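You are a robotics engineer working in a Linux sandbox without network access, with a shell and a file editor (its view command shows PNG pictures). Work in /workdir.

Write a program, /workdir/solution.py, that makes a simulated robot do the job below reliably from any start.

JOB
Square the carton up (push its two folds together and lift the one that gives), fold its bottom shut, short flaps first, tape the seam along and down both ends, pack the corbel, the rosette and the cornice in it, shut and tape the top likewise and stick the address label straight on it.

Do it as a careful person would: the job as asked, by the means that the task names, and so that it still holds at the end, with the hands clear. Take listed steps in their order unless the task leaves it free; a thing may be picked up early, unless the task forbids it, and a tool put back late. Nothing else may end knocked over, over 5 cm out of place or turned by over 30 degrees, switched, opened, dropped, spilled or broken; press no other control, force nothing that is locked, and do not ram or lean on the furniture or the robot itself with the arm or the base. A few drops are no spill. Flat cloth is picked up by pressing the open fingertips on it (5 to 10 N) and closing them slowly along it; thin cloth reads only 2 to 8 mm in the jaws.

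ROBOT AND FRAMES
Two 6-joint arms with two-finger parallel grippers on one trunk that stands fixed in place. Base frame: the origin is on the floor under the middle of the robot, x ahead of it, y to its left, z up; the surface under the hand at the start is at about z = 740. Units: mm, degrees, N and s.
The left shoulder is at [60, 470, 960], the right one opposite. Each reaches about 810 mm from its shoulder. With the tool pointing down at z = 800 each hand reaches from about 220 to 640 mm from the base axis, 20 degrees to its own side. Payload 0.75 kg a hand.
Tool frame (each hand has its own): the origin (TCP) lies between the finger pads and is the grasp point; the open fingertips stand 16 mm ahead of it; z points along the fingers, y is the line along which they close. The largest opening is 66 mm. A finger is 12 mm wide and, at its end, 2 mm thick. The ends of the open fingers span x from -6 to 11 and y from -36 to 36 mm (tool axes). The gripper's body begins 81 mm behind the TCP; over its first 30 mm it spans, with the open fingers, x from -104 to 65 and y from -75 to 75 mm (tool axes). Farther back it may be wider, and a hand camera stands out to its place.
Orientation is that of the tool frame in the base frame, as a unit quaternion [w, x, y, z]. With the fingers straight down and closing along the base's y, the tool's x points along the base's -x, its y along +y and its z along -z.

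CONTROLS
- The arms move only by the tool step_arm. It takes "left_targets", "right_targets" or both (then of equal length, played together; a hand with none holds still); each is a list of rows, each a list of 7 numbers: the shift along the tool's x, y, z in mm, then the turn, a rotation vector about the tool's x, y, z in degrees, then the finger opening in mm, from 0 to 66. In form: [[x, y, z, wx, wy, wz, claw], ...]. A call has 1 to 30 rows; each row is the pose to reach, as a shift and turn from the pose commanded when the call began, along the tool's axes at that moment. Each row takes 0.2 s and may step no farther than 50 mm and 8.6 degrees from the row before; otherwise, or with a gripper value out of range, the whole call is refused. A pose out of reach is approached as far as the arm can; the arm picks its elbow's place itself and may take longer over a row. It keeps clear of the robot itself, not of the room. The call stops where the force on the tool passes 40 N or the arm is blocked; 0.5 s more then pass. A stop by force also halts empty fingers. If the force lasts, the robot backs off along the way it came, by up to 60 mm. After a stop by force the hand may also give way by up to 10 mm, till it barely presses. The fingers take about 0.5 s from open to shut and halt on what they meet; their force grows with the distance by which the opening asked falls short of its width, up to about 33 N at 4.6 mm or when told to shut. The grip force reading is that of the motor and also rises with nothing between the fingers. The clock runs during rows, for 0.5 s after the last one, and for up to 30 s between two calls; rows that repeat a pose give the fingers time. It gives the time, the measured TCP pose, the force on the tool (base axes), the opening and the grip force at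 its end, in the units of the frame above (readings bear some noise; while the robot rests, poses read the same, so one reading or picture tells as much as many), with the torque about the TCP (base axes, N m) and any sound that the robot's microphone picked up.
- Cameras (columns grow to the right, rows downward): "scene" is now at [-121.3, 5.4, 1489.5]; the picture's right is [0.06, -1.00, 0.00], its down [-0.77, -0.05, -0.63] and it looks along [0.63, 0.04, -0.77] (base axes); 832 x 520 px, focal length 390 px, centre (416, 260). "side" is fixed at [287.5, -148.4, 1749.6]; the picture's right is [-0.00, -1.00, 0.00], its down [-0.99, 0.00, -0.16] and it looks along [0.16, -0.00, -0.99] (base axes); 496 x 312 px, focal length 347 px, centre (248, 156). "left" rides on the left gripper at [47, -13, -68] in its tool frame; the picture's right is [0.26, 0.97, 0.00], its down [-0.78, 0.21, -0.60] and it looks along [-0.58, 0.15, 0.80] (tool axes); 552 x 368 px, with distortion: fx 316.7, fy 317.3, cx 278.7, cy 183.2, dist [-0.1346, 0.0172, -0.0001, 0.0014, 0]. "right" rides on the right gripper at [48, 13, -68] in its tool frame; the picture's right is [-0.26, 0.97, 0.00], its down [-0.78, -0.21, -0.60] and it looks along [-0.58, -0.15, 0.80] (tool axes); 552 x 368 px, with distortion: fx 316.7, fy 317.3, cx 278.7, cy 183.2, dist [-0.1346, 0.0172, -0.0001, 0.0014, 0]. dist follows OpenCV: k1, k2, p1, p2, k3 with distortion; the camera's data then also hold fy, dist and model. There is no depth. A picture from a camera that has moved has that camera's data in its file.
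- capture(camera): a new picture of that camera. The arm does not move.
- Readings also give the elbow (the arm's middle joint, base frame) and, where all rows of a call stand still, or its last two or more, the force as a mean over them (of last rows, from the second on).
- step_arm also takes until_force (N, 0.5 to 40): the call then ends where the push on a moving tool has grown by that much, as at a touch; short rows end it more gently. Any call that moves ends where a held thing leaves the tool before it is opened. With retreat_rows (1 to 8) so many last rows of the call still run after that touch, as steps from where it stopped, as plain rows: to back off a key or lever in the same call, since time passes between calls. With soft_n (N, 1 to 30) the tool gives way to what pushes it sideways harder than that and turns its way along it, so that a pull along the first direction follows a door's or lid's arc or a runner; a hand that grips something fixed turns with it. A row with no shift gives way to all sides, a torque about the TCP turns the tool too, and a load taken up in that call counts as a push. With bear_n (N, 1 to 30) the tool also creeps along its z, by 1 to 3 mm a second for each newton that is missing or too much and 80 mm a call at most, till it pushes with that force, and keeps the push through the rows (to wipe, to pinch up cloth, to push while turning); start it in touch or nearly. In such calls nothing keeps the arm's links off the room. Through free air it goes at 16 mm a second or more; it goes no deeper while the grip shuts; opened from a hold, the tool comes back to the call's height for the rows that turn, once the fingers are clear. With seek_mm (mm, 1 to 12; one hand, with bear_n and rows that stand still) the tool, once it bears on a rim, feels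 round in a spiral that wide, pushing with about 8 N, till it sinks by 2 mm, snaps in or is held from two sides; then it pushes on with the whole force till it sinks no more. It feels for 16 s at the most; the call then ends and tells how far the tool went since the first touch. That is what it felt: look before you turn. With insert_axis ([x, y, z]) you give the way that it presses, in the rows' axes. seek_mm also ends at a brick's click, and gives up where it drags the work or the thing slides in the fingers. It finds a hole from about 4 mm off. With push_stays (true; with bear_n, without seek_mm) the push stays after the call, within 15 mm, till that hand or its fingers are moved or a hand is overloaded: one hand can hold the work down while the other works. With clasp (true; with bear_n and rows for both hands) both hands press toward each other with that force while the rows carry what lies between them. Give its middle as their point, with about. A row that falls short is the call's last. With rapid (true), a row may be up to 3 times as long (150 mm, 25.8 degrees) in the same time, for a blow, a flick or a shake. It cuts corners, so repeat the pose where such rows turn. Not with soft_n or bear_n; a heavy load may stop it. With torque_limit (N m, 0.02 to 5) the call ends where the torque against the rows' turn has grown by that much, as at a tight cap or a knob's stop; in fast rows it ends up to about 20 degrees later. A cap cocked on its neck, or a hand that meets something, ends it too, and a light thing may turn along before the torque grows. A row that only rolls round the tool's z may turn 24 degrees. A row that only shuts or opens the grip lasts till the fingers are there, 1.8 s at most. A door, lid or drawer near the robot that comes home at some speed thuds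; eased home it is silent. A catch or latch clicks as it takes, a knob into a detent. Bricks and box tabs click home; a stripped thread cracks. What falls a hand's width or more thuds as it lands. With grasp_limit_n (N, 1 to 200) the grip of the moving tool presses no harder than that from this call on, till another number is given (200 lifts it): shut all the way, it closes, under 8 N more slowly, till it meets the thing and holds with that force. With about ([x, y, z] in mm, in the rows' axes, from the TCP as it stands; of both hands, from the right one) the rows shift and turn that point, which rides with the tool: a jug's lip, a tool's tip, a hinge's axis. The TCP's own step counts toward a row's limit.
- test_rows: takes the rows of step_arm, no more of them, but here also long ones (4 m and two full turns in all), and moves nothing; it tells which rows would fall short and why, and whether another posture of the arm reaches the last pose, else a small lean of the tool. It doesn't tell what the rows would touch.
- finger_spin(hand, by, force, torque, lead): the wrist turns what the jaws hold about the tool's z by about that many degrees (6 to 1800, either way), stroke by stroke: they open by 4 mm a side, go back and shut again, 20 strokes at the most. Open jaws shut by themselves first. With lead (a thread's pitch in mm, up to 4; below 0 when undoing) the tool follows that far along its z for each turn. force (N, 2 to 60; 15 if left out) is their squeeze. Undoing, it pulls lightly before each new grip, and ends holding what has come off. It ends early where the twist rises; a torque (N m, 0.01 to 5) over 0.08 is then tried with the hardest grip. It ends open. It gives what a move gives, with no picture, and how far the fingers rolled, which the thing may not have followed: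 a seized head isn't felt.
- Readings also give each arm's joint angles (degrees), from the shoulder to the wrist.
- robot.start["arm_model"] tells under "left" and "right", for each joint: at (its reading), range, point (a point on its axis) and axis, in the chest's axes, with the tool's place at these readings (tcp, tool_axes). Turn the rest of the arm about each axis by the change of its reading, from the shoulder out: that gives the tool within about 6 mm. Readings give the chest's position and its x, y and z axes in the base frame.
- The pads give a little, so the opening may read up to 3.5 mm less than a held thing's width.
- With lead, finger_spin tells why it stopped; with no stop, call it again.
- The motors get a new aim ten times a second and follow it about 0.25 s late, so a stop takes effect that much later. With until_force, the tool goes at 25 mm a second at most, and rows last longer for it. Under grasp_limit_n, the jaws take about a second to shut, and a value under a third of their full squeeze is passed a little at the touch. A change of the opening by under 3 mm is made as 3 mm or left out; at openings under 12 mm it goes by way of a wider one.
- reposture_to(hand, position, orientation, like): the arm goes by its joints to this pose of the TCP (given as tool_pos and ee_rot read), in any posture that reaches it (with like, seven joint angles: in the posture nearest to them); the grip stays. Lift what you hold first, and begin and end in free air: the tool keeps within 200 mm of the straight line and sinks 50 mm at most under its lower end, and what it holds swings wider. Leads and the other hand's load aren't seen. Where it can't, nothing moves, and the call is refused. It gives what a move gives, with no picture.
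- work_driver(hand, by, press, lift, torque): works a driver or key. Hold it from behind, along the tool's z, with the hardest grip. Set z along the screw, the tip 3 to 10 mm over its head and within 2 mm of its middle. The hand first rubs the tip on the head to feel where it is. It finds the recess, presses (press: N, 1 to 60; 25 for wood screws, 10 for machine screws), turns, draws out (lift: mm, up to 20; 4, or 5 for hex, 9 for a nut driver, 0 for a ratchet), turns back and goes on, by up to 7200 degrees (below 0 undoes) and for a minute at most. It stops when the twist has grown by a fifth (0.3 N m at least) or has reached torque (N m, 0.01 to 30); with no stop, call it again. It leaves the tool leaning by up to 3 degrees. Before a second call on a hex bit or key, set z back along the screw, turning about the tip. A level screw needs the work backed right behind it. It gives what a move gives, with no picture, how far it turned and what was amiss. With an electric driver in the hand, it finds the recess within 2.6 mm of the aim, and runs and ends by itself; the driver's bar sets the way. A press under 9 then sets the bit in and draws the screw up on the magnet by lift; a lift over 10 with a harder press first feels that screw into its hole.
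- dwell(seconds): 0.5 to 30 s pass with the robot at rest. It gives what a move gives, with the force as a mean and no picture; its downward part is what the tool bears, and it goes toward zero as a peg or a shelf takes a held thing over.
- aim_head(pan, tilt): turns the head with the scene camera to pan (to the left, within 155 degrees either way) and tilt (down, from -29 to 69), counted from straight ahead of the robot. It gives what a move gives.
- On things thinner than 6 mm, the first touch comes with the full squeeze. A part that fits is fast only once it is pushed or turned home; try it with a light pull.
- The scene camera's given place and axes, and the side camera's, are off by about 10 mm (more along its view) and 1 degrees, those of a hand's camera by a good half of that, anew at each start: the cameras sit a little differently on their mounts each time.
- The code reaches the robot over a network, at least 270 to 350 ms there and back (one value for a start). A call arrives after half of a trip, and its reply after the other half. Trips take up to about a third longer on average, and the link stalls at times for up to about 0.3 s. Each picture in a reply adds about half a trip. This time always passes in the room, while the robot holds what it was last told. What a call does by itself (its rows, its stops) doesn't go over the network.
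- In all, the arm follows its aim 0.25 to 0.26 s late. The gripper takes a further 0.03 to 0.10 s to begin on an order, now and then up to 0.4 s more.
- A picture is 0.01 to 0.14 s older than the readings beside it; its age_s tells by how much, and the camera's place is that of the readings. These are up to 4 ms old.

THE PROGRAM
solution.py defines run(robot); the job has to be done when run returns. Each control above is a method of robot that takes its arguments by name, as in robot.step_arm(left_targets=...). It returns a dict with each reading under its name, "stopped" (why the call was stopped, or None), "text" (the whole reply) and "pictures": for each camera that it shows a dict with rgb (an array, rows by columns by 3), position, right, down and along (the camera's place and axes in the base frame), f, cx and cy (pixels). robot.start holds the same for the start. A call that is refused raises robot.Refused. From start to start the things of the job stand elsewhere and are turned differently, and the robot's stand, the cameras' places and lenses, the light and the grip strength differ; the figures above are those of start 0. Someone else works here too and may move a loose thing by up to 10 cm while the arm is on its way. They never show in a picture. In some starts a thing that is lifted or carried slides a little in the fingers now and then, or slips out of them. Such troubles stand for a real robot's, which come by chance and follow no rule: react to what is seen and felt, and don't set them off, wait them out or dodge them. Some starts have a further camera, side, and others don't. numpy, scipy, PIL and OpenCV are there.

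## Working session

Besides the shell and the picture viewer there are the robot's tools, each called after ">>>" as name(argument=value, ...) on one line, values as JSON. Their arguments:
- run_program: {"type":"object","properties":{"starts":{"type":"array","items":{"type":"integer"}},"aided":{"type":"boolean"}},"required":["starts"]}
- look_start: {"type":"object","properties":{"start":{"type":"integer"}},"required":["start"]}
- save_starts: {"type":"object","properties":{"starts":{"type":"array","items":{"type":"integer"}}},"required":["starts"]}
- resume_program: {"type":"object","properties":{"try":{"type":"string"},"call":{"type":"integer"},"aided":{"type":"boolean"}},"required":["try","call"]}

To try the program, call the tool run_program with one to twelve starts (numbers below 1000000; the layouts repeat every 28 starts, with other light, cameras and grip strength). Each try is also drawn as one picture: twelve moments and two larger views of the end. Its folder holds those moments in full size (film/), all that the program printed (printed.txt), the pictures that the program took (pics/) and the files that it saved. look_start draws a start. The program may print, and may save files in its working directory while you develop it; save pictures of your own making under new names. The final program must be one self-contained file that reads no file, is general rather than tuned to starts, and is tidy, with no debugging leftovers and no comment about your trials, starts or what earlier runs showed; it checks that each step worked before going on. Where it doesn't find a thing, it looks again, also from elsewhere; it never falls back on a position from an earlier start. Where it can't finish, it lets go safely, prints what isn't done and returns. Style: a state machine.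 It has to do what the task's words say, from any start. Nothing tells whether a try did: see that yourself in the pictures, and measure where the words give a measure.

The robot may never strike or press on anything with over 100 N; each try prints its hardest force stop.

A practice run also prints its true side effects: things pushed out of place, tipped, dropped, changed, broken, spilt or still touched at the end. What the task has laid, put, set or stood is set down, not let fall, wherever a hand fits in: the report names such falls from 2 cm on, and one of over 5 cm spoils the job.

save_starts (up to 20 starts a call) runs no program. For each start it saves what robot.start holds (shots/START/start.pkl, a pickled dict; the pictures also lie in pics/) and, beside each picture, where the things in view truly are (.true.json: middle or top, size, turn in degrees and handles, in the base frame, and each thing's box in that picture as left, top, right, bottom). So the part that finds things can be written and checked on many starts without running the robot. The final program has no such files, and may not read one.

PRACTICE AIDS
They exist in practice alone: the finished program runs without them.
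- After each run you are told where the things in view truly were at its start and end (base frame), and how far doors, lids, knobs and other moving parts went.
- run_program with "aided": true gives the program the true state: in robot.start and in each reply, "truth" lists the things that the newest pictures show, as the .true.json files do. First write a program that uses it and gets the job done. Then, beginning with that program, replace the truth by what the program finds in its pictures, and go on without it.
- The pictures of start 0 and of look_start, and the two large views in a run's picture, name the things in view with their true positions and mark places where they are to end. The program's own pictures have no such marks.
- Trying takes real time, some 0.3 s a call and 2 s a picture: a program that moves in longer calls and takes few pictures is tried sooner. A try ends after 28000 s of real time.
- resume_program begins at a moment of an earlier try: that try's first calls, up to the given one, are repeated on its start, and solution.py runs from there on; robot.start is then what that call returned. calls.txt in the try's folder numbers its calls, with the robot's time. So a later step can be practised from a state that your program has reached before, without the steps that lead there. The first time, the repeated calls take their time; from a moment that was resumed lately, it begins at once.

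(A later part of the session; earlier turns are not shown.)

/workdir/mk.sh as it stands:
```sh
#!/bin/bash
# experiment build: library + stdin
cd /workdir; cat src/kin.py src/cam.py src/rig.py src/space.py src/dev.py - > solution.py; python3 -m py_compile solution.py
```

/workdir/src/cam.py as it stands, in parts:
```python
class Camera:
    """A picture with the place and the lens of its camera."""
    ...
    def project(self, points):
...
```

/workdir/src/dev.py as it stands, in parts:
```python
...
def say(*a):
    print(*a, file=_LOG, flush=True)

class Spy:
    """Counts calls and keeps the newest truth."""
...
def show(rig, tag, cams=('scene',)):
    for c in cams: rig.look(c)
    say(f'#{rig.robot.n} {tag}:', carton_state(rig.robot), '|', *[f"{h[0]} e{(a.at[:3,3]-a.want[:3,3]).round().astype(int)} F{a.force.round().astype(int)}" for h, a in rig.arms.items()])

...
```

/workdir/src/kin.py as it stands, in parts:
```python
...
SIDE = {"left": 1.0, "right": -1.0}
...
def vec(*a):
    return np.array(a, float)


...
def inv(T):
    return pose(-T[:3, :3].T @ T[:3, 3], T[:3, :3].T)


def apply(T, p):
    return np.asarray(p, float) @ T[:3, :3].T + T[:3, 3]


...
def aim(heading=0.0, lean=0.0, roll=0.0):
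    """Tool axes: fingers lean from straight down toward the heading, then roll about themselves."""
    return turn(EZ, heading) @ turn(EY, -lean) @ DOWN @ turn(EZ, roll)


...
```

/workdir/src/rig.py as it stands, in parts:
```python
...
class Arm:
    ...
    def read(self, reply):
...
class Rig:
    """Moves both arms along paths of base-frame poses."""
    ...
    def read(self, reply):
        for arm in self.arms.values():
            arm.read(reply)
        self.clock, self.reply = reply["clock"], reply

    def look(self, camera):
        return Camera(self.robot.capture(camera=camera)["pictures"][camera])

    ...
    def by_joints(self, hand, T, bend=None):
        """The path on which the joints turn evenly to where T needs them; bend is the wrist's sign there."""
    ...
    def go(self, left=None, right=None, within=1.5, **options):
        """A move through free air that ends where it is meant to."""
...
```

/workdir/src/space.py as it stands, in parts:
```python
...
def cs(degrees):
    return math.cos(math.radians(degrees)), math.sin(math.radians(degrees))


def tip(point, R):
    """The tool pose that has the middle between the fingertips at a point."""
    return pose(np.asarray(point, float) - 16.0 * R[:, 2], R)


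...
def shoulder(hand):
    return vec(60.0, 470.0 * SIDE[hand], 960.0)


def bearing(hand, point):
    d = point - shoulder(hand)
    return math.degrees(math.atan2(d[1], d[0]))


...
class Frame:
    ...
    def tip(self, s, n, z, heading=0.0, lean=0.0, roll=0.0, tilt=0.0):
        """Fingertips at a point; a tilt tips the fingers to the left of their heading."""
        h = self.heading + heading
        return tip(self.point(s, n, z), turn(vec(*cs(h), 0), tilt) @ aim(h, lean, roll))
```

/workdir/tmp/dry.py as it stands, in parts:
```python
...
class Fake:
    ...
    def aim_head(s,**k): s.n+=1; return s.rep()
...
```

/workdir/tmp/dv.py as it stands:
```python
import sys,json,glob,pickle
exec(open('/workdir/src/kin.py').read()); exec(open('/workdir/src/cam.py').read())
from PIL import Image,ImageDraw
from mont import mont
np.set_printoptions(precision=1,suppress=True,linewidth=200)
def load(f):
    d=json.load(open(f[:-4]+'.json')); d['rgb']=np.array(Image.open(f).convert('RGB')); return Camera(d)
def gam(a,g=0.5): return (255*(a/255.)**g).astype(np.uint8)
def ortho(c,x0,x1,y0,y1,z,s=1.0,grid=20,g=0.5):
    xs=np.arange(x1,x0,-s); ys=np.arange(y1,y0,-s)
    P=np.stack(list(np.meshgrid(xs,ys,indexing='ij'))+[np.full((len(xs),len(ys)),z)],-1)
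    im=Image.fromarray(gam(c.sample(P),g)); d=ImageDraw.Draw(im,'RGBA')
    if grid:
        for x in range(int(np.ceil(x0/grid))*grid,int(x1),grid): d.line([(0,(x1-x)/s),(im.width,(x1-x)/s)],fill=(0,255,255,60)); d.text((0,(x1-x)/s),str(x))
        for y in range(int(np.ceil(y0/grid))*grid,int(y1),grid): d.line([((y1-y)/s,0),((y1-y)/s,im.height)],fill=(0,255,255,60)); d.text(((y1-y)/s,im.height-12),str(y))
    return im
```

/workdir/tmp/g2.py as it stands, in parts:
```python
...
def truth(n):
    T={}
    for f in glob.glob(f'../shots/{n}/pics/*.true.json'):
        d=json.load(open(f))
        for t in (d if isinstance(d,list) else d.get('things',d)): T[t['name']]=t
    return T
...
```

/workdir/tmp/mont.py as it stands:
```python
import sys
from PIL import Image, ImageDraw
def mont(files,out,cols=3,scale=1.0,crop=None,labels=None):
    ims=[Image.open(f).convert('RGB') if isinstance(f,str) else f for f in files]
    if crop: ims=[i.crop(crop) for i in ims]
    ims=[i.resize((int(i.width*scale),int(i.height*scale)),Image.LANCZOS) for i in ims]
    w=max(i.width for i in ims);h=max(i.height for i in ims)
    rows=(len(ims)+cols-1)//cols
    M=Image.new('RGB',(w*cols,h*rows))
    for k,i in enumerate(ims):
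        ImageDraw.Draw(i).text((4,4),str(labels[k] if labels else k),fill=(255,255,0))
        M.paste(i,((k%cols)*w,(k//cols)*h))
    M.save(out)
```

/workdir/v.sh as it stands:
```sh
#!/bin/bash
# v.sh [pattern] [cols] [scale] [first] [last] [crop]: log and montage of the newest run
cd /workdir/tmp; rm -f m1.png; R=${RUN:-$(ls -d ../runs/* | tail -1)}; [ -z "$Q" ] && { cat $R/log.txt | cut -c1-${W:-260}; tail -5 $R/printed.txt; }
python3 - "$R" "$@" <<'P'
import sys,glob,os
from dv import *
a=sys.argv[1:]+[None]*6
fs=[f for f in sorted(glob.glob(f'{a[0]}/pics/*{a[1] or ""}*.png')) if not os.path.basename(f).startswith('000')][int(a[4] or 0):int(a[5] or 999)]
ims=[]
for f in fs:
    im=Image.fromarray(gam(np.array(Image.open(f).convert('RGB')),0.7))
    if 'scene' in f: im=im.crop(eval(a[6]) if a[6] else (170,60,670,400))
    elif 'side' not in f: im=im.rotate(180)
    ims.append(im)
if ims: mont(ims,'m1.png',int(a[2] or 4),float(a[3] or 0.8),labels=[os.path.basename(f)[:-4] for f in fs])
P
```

View /workdir/tmp/m1.png

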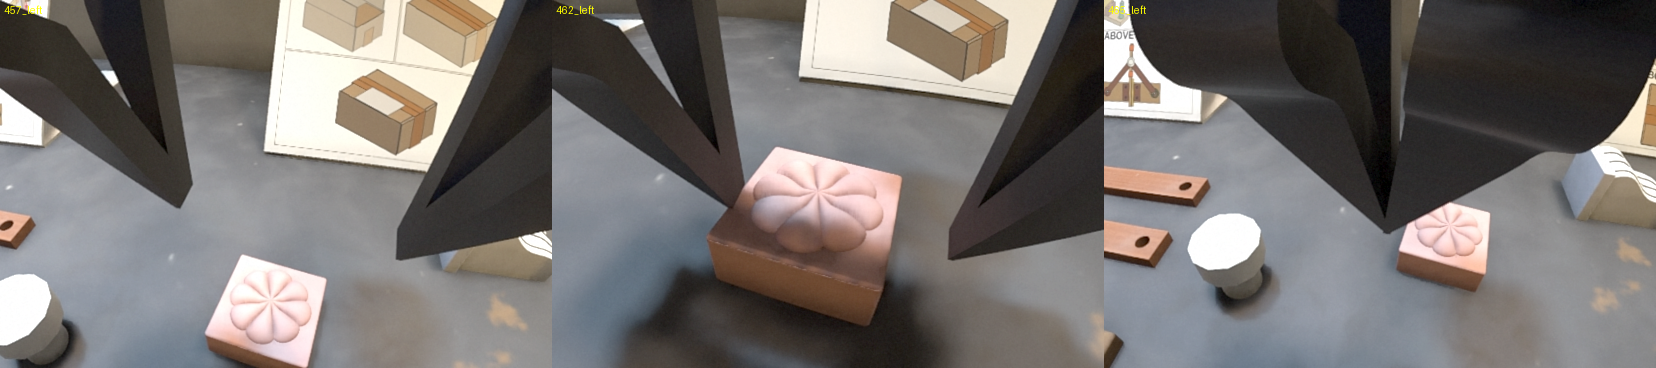

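```bash
cd /workdir
cat >> src/dev.py <<'E'
SHOTS = []
_look = Rig.look
def look_logged(self, camera):
    c = _look(self, camera)
    SHOTS.append(dict(n=self.robot.n, cam=camera, camera=c.__dict__.copy(), truth=dict(self.robot.truth), arms={h: dict(q=a.q.copy(), at=a.at.copy(), opening=a.opening, play=a.play.copy(), load=a.load, push=a.push.copy()) for h, a in self.arms.items()}))
    pickle.dump(SHOTS[-1], open(f'shot_{self.robot.n:04d}_{camera}.pkl', 'wb'))
    return c
Rig.look = look_logged
E
cat > tmp/run.py <<'E'
def run(robot):
    rig=Rig(Spy(robot)); L,R=rig.left,rig.right
    rig.go(rig.by_joints('left',tip([330,400,1030],aim(-10,10)),1),rig.by_joints('right',tip([330,-490,1030],aim(0,10)),1))
    rig.robot.aim_head(pan=-8,tilt=52); show(rig,'clear',('scene','right'))
    t=rig.robot.truth['carton']; c=vec(*t['centre'])+75*vec(*cs(t['yaw']),0)
    for h in ('left','right'):
        s=SIDE[h]; b=bearing(h,c); d=vec(*cs(b),0); r=np.linalg.norm((c-shoulder(h))[:2])
        for rr,z,hd,lean,roll in ((480,940,0,25,0),(570,900,0,28,0),(380,980,0,35,0),(520,900,50*s,20,0),(520,920,-60*s,20,0),(540,920,0,25,90),(540,920,0,25,-90),(500,900,0,10,0)):
            p=shoulder(h)+d*min(rr,r+rr-520); p[2]=z
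            try: rig.go(**{h:rig.by_joints(h,tip(p,aim(b+hd,lean,roll)),1)},speed=200); show(rig,'pose',(h,))
            except Trouble as e: say(e)
        show(rig,'scene')
        rig.go(**{h:rig.by_joints(h,tip([330,400 if s>0 else -490,1030],aim(0,10)),1)},speed=200)
    rig.robot.aim_head(pan=0,tilt=66); show(rig,'deck')
E
./mk.sh < tmp/run.py
```

```text
(no output)
```

>>> run_program(starts=[0,1,2,3], aided=true)

```text
start 0: the program ran to its end; ended at 143 s after 72 calls; force stops 0; side effects: none; picture: runs/049_start0/film.png
truly, at the start (base frame, mm): carton middle [440.0, -190.0, 742.0], turned -90.0 degrees; corbel middle [402.0, -53.0, 765.0], turned 178.0 degrees; carton inside top [398.0, -190.0, 818.0], turned -90.0 degrees; rosette middle [329.0, 88.0, 751.0], turned 141.0 degrees; cornice middle [544.0, 94.0, 757.0], turned 46.0 degrees; address label middle [635.0, -415.0, 815.0], turned -90.0 degrees; carton back bottom flap middle [354.0, -340.0, 751.0], turned to 0.0 degrees (shut 90.0, open 0.0); carton back wall middle [440.0, -340.0, 751.0], turned to 178.0 degrees (shut 90.0, open 0.0); carton back top flap middle [526.0, -340.0, 751.0], turned to 0.0 degrees (shut 90.0, open 0.0); carton front bottom flap middle [354.0, -190.0, 742.0], turned to 0.0 degrees (shut 90.0, open 0.0); carton left bottom flap middle [358.0, -160.0, 748.0], turned to 0.0 degrees (shut 90.0, open 0.0); carton left wall middle [440.0, -160.0, 748.0], turned to 2.0 degrees (shut 90.0, open 0.0); red tape gun middle [448.0, -571.0, 769.0], turned 2.0 degrees; carton front top flap middle [526.0, -190.0, 742.0], turned to 0.0 degrees (shut 90.0, open 0.0); carton left top flap middle [522.0, -160.0, 748.0], turned to 0.0 degrees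 (shut 90.0, open 0.0); label feeder middle [661.0, -415.0, 777.0], turned -90.0 degrees
truly, at the end (base frame, mm): corbel middle [402.0, -53.0, 765.0], turned 178.0 degrees; carton inside top [398.0, -190.0, 818.0], turned -90.0 degrees; rosette middle [329.0, 88.0, 751.0], turned 141.0 degrees; cornice middle [544.0, 94.0, 757.0], turned 46.0 degrees; address label middle [635.0, -415.0, 815.0], turned -90.0 degrees; cheek block middle [360.0, 310.0, 760.0], turned -90.0 degrees; red pillar middle [455.0, 310.0, 784.0], turned -90.0 degrees; red tape gun middle [448.0, -571.0, 769.0], turned 2.0 degrees; green pillar middle [455.0, 250.0, 789.0], turned -90.0 degrees; mould slipper middle [405.0, 510.0, 800.0], turned -90.0 degrees; cheek block middle [360.0, 248.0, 760.0], turned -90.0 degrees; carton back bottom flap middle [354.0, -340.0, 751.0], turned to 0.0 degrees (shut 90.0, open 0.0); carton back wall middle [440.0, -340.0, 751.0], turned to 178.0 degrees (shut 90.0, open 0.0); brace middle [535.0, 335.0, 745.0], turned -90.0 degrees; brass wing nut middle [370.0, 178.0, 750.0], turned -90.0 degrees; carton back top flap middle [526.0, -340.0, 751.0], turned to 0.0 degrees (shut 90.0, open 0.0)
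truly, parts that move: carton back bottom flap turns from 90 (shut) to 0 (open) degrees: 0 at the start, 0 to 0 on the way, 0 at the end; carton back wall turns from 90 (shut) to 0 (open) degrees: 178 at the start, 178 to 178 on the way, 178 at the end; carton back top flap turns from 90 (shut) to 0 (open) degrees: 0 at the start, 0 to 0 on the way, 0 at the end; carton front bottom flap turns from 90 (shut) to 0 (open) degrees: 0 at the start, 0 to 0 on the way, 0 at the end; carton left bottom flap turns from 90 (shut) to 0 (open) degrees: 0 at the start, 0 to 0 on the way, 0 at the end; carton left wall turns from 90 (shut) to 0 (open) degrees: 2 at the start, 2 to 2 on the way, 2 at the end; carton front top flap turns from 90 (shut) to 0 (open) degrees: 0 at the start, 0 to 0 on the way, 0 at the end; carton left top flap turns from 90 (shut) to 0 (open) degrees: 0 at the start, 0 to 0 on the way, 0 at the end

start 1: the program ran to its end; ended at 147 s after 75 calls; force stops 0; side effects: none; picture: runs/049_start1/film.png
truly, at the start (base frame, mm): carton middle [490.0, -140.0, 742.0], turned -90.0 degrees; corbel middle [469.0, 24.0, 765.0], turned 97.0 degrees; carton inside top [448.0, -140.0, 818.0], turned -90.0 degrees; rosette middle [401.0, 153.0, 751.0], turned 155.0 degrees; cornice middle [613.0, 31.0, 757.0], turned -149.0 degrees; address label middle [685.0, -365.0, 815.0], turned -90.0 degrees; carton back bottom flap middle [404.0, -290.0, 751.0], turned to 0.0 degrees (shut 90.0, open 0.0); carton front bottom flap middle [404.0, -140.0, 742.0], turned to 0.0 degrees (shut 90.0, open 0.0); carton left bottom flap middle [408.0, -110.0, 748.0], turned to 0.0 degrees (shut 90.0, open 0.0); brass wing nut middle [420.0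, 228.0, 750.0], turned -90.0 degrees; carton back wall middle [490.0, -290.0, 751.0], turned to 178.0 degrees (shut 90.0, open 0.0); carton left wall middle [490.0, -110.0, 748.0], turned to 2.0 degrees (shut 90.0, open 0.0); cheek block middle [410.0, 298.0, 760.0], turned -90.0 degrees; brass wing nut middle [490.0, 228.0, 750.0], turned -90.0 degrees; green pillar middle [505.0, 300.0, 789.0], turned -90.0 degrees; carton back top flap middle [576.0, -290.0, 751.0], turned to 0.0 degrees (shut 90.0, open 0.0)
truly, at the end (base frame, mm): carton middle [490.0, -140.0, 742.0], turned -90.0 degrees; corbel middle [469.0, 24.0, 765.0], turned 97.0 degrees; carton inside top [448.0, -140.0, 818.0], turned -90.0 degrees; rosette middle [401.0, 153.0, 751.0], turned 155.0 degrees; cornice middle [613.0, 31.0, 757.0], turned -149.0 degrees; address label middle [685.0, -365.0, 815.0], turned -90.0 degrees; cheek block middle [410.0, 360.0, 760.0], turned -90.0 degrees; cheek block middle [410.0, 298.0, 760.0], turned -90.0 degrees; red pillar middle [505.0, 360.0, 784.0], turned -90.0 degrees; green pillar middle [505.0, 300.0, 789.0], turned -90.0 degrees; red tape gun middle [498.0, -521.0, 769.0], turned 2.0 degrees; brass wing nut middle [420.0, 228.0, 750.0], turned -90.0 degrees; mould slipper middle [455.0, 560.0, 800.0], turned -90.0 degrees; carton right bottom flap middle [407.0, -320.0, 744.0], turned to -0.0 degrees (shut 90.0, open 0.0); carton back bottom flap middle [404.0, -290.0, 751.0], turned to 0.0 degrees (shut 90.0, open 0.0); brass wing nut middle [490.0, 228.0, 750.0], turned -90.0 degrees
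truly, parts that move: carton back bottom flap turns from 90 (shut) to 0 (open) degrees: 0 at the start, 0 to 0 on the way, 0 at the end; carton front bottom flap turns from 90 (shut) to 0 (open) degrees: 0 at the start, 0 to 0 on the way, 0 at the end; carton left bottom flap turns from 90 (shut) to 0 (open) degrees: 0 at the start, 0 to 0 on the way, 0 at the end; carton back wall turns from 90 (shut) to 0 (open) degrees: 178 at the start, 178 to 178 on the way, 178 at the end; carton left wall turns from 90 (shut) to 0 (open) degrees: 2 at the start, 2 to 2 on the way, 2 at the end; carton back top flap turns from 90 (shut) to 0 (open) degrees: 0 at the start, 0 to 0 on the way, 0 at the end; carton right bottom flap turns from 90 (shut) to 0 (open) degrees: -0 at the start, -0 to -0 on the way, -0 at the end; carton left top flap turns from 90 (shut) to 0 (open) degrees: 0 at the start, 0 to 0 on the way, 0 at the end

start 2: the program ran to its end; ended at 143 s after 70 calls; force stops 0; side effects: none; picture: runs/049_start2/film.png
truly, at the start (base frame, mm): carton middle [430.0, -142.0, 742.0], turned -98.0 degrees; corbel middle [248.0, 121.0, 765.0], turned 62.0 degrees; carton inside top [389.0, -136.0, 818.0], turned -98.0 degrees; rosette middle [432.0, 38.0, 751.0], turned -77.0 degrees; cornice middle [598.0, -45.0, 757.0], turned -84.0 degrees; address label middle [631.0, -391.0, 815.0], turned -93.0 degrees; carton back bottom flap middle [324.0, -278.0, 751.0], turned to 0.0 degrees (shut 90.0, open 0.0); carton back wall middle [409.0, -291.0, 751.0], turned to 178.0 degrees (shut 90.0, open 0.0); carton back top flap middle [494.0, -303.0, 751.0], turned to 0.0 degrees (shut 90.0, open 0.0); carton front bottom flap middle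 [345.0, -130.0, 742.0], turned to 0.0 degrees (shut 90.0, open 0.0); red tape gun middle [385.0, -496.0, 769.0], turned -2.0 degrees; carton left bottom flap middle [353.0, -101.0, 748.0], turned to 0.0 degrees (shut 90.0, open 0.0); carton left wall middle [435.0, -112.0, 748.0], turned to 2.0 degrees (shut 90.0, open 0.0); brass wing nut middle [320.0, 228.0, 750.0], turned -90.0 degrees; carton front top flap middle [516.0, -154.0, 742.0], turned to 0.0 degrees (shut 90.0, open 0.0); carton left top flap middle [516.0, -124.0, 748.0], turned to 0.0 degrees (shut 90.0, open 0.0)
truly, at the end (base frame, mm): carton middle [430.0, -142.0, 742.0], turned -98.0 degrees; corbel middle [248.0, 121.0, 765.0], turned 62.0 degrees; carton inside top [389.0, -136.0, 818.0], turned -98.0 degrees; rosette middle [432.0, 38.0, 751.0], turned -77.0 degrees; cornice middle [598.0, -45.0, 757.0], turned -84.0 degrees; address label middle [631.0, -391.0, 815.0], turned -93.0 degrees; red pillar middle [405.0, 360.0, 784.0], turned -90.0 degrees; green pillar middle [405.0, 300.0, 789.0], turned -90.0 degrees; red tape gun middle [385.0, -496.0, 769.0], turned -2.0 degrees; cheek block middle [310.0, 360.0, 760.0], turned -90.0 degrees; cheek block middle [310.0, 298.0, 760.0], turned -90.0 degrees; mould slipper middle [355.0, 560.0, 800.0], turned -90.0 degrees; brace middle [485.0, 385.0, 745.0], turned -90.0 degrees; brass wing nut middle [320.0, 228.0, 750.0], turned -90.0 degrees; brass wing nut middle [390.0, 228.0, 750.0], turned -90.0 degrees; carton right wall middle [405.0, -321.0, 744.0], turned to 2.0 degrees (shut 90.0, open 0.0)
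truly, parts that move: carton back bottom flap turns from 90 (shut) to 0 (open) degrees: 0 at the start, 0 to 0 on the way, 0 at the end; carton back wall turns from 90 (shut) to 0 (open) degrees: 178 at the start, 178 to 178 on the way, 178 at the end; carton back top flap turns from 90 (shut) to 0 (open) degrees: 0 at the start, 0 to 0 on the way, 0 at the end; carton front bottom flap turns from 90 (shut) to 0 (open) degrees: 0 at the start, 0 to 0 on the way, 0 at the end; carton left bottom flap turns from 90 (shut) to 0 (open) degrees: 0 at the start, 0 to 0 on the way, 0 at the end; carton left wall turns from 90 (shut) to 0 (open) degrees: 2 at the start, 2 to 2 on the way, 2 at the end; carton front top flap turns from 90 (shut) to 0 (open) degrees: 0 at the start, 0 to 0 on the way, 0 at the end; carton left top flap turns from 90 (shut) to 0 (open) degrees: 0 at the start, 0 to 0 on the way, 0 at the end

start 3: the program ran to its end; ended at 160 s after 84 calls; force stops 0; side effects: none; picture: runs/049_start3/film.png
truly, at the start (base frame, mm): carton middle [412.0, -198.0, 742.0], turned -89.0 degrees; corbel middle [264.0, -5.0, 765.0], turned -118.0 degrees; carton inside top [370.0, -199.0, 818.0], turned -89.0 degrees; rosette middle [456.0, -22.0, 751.0], turned -55.0 degrees; cornice middle [368.0, 100.0, 757.0], turned -101.0 degrees; address label middle [589.0, -370.0, 815.0], turned -94.0 degrees; carton back bottom flap middle [329.0, -350.0, 751.0], turned to 0.0 degrees (shut 90.0, open 0.0); carton back wall middle [415.0, -348.0, 751.0], turned to 178.0 degrees (shut 90.0, open 0.0); carton left bottom flap middle [329.0, -170.0, 748.0], turned to 0.0 degrees (shut 90.0, open 0.0); carton left wall middle [411.0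, -168.0, 748.0], turned to 2.0 degrees (shut 90.0, open 0.0); brass wing nut middle [320.0, 228.0, 750.0], turned -90.0 degrees; brass wing nut middle [390.0, 228.0, 750.0], turned -90.0 degrees; carton back top flap middle [502.0, -346.0, 751.0], turned to 0.0 degrees (shut 90.0, open 0.0); push knob middle [475.0, 230.0, 763.0], turned -90.0 degrees; carton front bottom flap middle [326.0, -200.0, 742.0], turned to 0.0 degrees (shut 90.0, open 0.0); red tape gun middle [406.0, -546.0, 769.0], turned 2.0 degrees
truly, at the end (base frame, mm): carton middle [412.0, -198.0, 742.0], turned -89.0 degrees; corbel middle [264.0, -5.0, 765.0], turned -118.0 degrees; carton inside top [370.0, -199.0, 818.0], turned -89.0 degrees; rosette middle [456.0, -22.0, 751.0], turned -55.0 degrees; cornice middle [368.0, 100.0, 757.0], turned -101.0 degrees; address label middle [589.0, -370.0, 815.0], turned -94.0 degrees; red pillar middle [405.0, 360.0, 784.0], turned -90.0 degrees; green pillar middle [405.0, 300.0, 789.0], turned -90.0 degrees; cheek block middle [310.0, 360.0, 760.0], turned -90.0 degrees; red tape gun middle [406.0, -546.0, 769.0], turned 2.0 degrees; cheek block middle [310.0, 298.0, 760.0], turned -90.0 degrees; carton back bottom flap middle [329.0, -350.0, 751.0], turned to 0.0 degrees (shut 90.0, open 0.0); mould slipper middle [355.0, 560.0, 800.0], turned -90.0 degrees; carton back wall middle [415.0, -348.0, 751.0], turned to 178.0 degrees (shut 90.0, open 0.0); brace middle [485.0, 385.0, 745.0], turned -90.0 degrees; brass wing nut middle [320.0, 228.0, 750.0], turned -90.0 degrees
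truly, parts that move: carton back bottom flap turns from 90 (shut) to 0 (open) degrees: 0 at the start, 0 to 0 on the way, 0 at the end; carton back wall turns from 90 (shut) to 0 (open) degrees: 178 at the start, 178 to 178 on the way, 178 at the end; carton left bottom flap turns from 90 (shut) to 0 (open) degrees: 0 at the start, 0 to 0 on the way, 0 at the end; carton left wall turns from 90 (shut) to 0 (open) degrees: 2 at the start, 2 to 2 on the way, 2 at the end; carton back top flap turns from 90 (shut) to 0 (open) degrees: 0 at the start, 0 to 0 on the way, 0 at the end; carton front bottom flap turns from 90 (shut) to 0 (open) degrees: 0 at the start, 0 to 0 on the way, 0 at the end; carton left top flap turns from 90 (shut) to 0 (open) degrees: 0 at the start, 0 to 0 on the way, 0 at the end; carton front top flap turns from 90 (shut) to 0 (open) degrees: 0 at the start, 0 to 0 on the way, 0 at the end
```

```bash
cd /workdir; for r in $(ls -d runs/* | tail -4); do ls -l --time-style=full-iso $r/solution.py $r/log.txt $r/shot_* | awk '{print $7}' | cut -c1-8 | sort | sed -n '1p;2p;$p' | tr '\n' ' '; echo; done; Q=1 ./v.sh "" 5 0.68 0 30 "(0,0,832,520)"
```

```text
15:05:52 15:06:05 15:09:20 
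15:05:53 15:06:09 15:09:12 
15:05:52 15:06:08 15:09:07 
15:05:53 15:06:09 15:09:29 
```

View /workdir/tmp/m1.png

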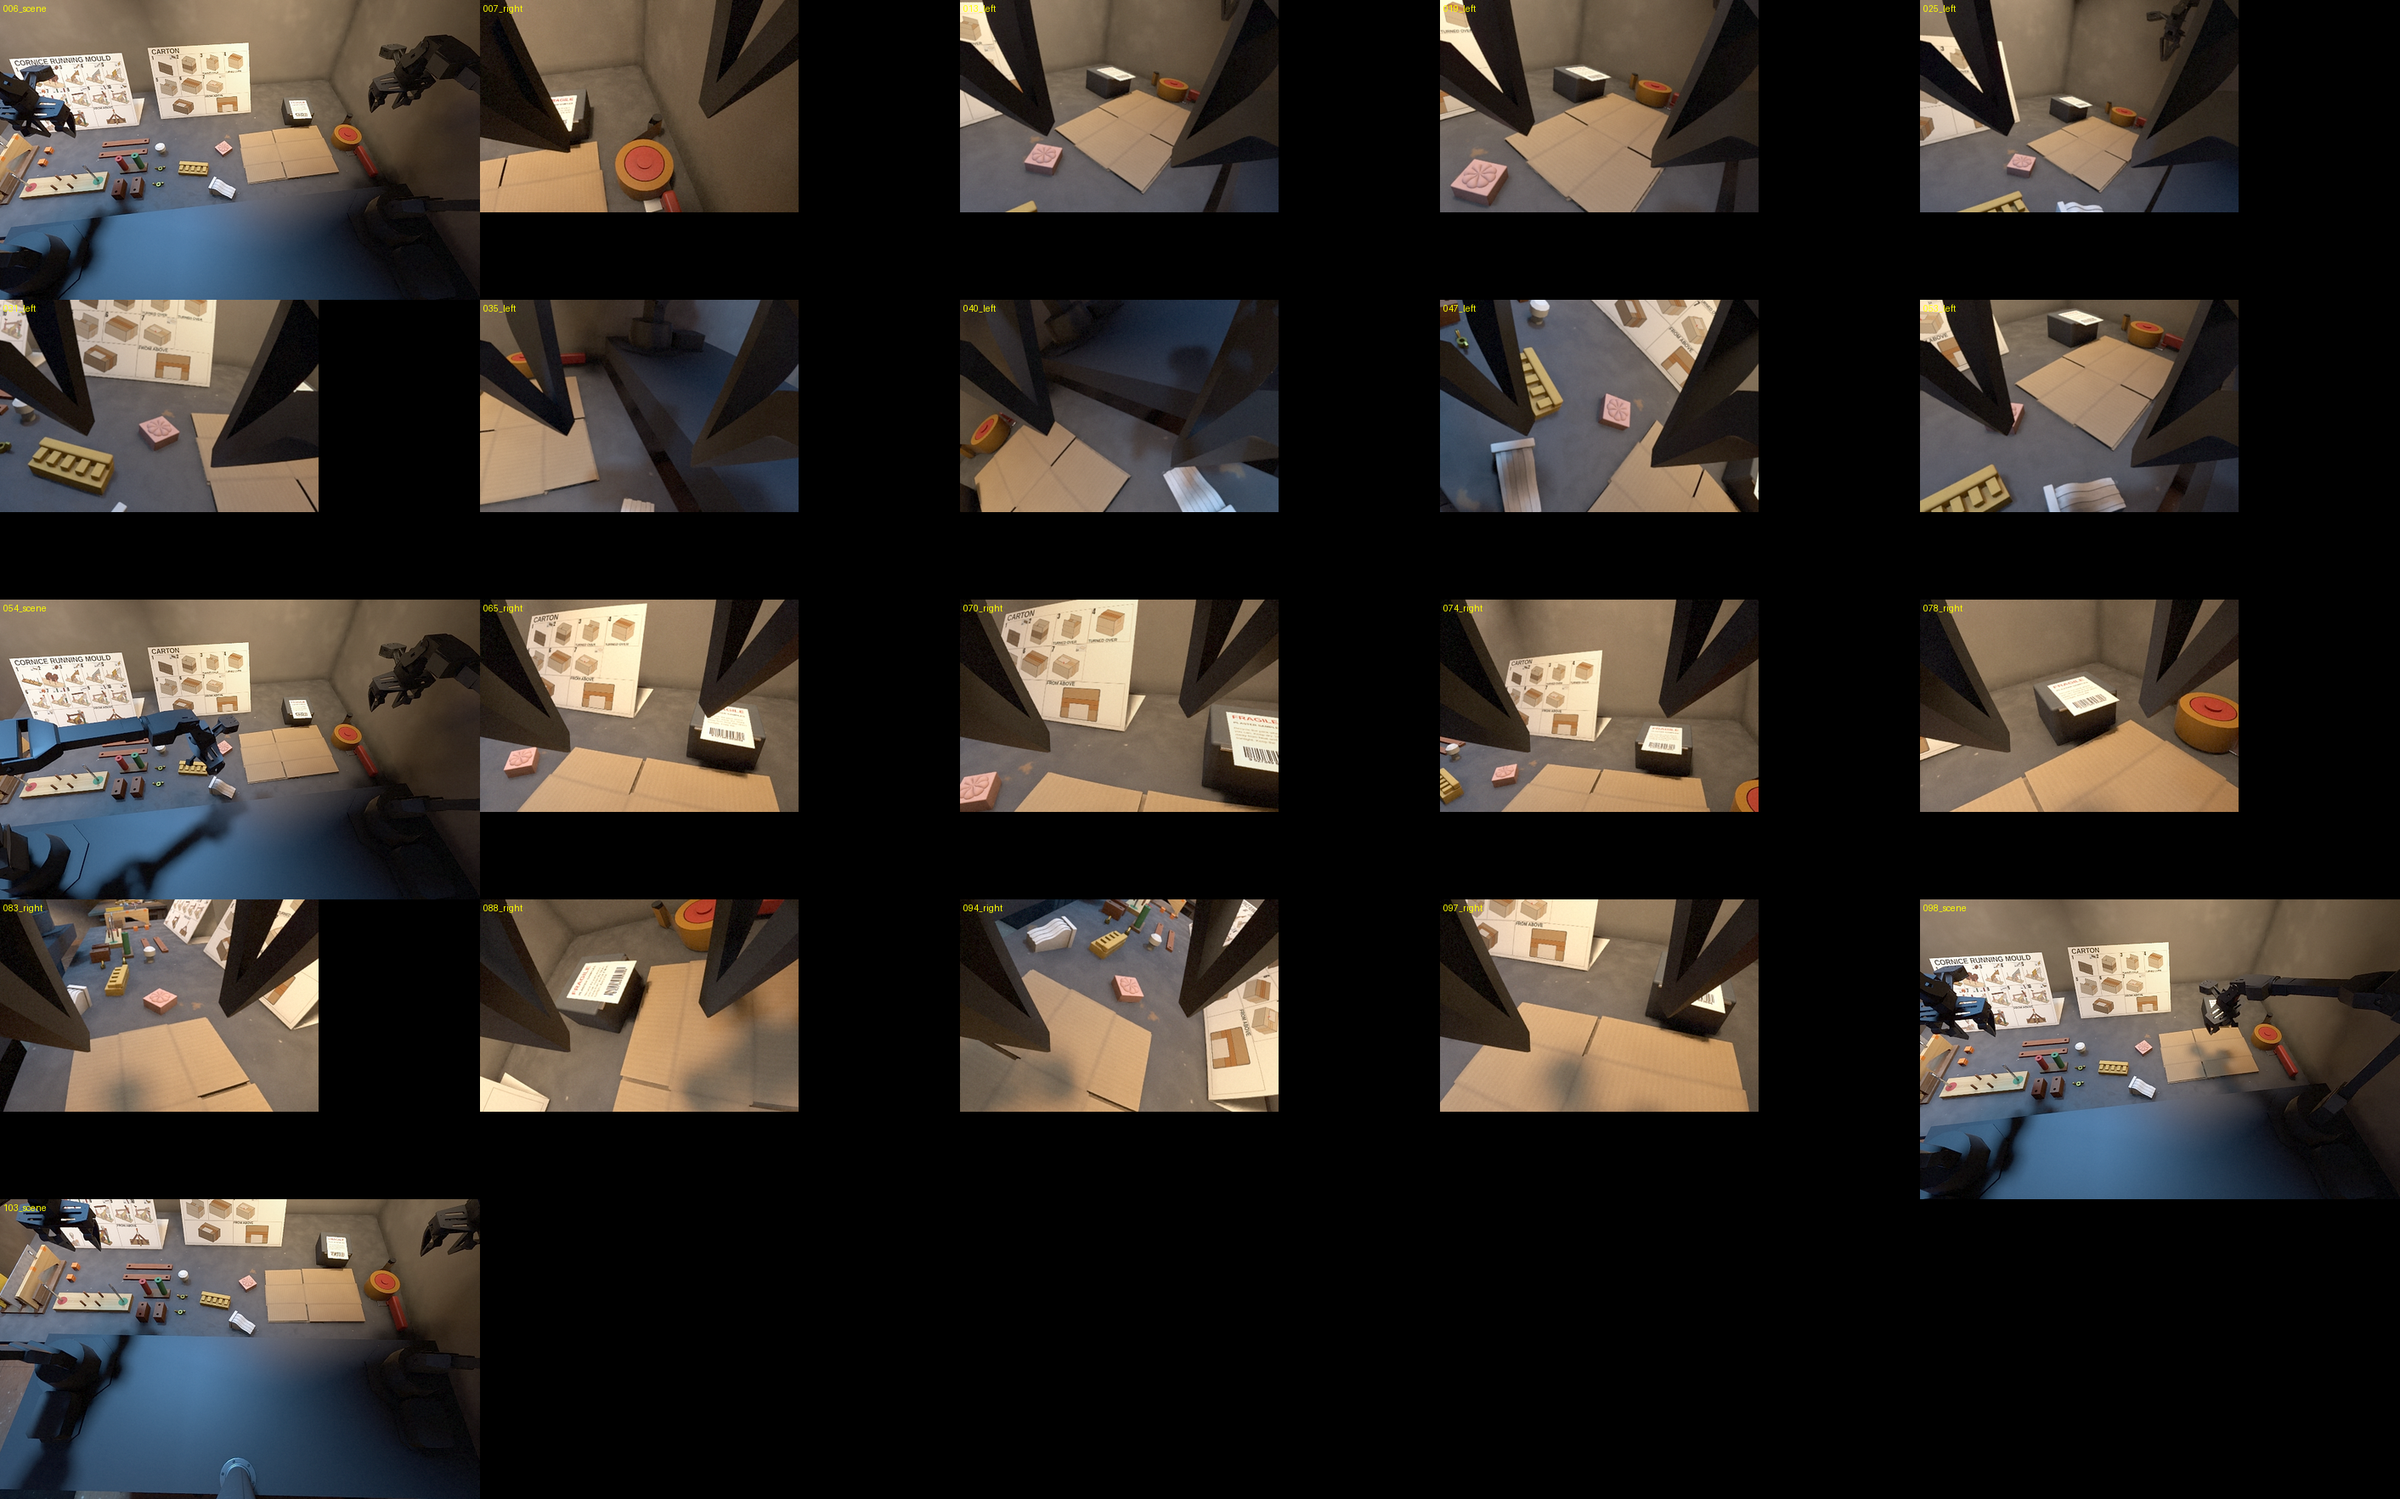

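```bash
cd /workdir
cat >> tmp/dv.py <<'E'
exec(open('/workdir/src/space.py').read())
def shot(f):
    d=pickle.load(open(f,'rb')); c=Camera.__new__(Camera); c.__dict__.update(d['camera']); d['c']=c; return d
E
cd tmp; python3 - <<'P'
from dv import *
ims=[]
fs=sorted(glob.glob('../runs/049_start3/shot_*right.pkl'))
for f in (fs[1],fs[6]):
    d=shot(f); c=d['c']; print(inv(d['arms']['right']['at'])@c.T, d['arms']['right']['opening'])
    im=Image.fromarray(gam(c.rgb,0.45)).resize((1104,736),Image.BICUBIC); dr=ImageDraw.Draw(im)
    for y in (-33,33):
      for x in (-6,6):
        u=(c.project(apply(d['arms']['right']['at'],vec(x,y,16)))+.5)*2; dr.ellipse([*(u-3),*(u+3)],outline='red' if x<0 else 'cyan')
    ims.append(im)
mont(ims,'m1.png',2,0.85,labels=['',''])
P
```

```text
[[ -0.3  -0.8  -0.6  47.1]
 [  1.   -0.2  -0.2  12.2]
 [ -0.   -0.6   0.8 -68.3]
 [  0.    0.    0.    1. ]] 66.0
[[ -0.3  -0.8  -0.6  47.4]
 [  1.   -0.2  -0.2  12.7]
 [  0.   -0.6   0.8 -68.2]
 [  0.    0.    0.    1. ]] 66.0
```

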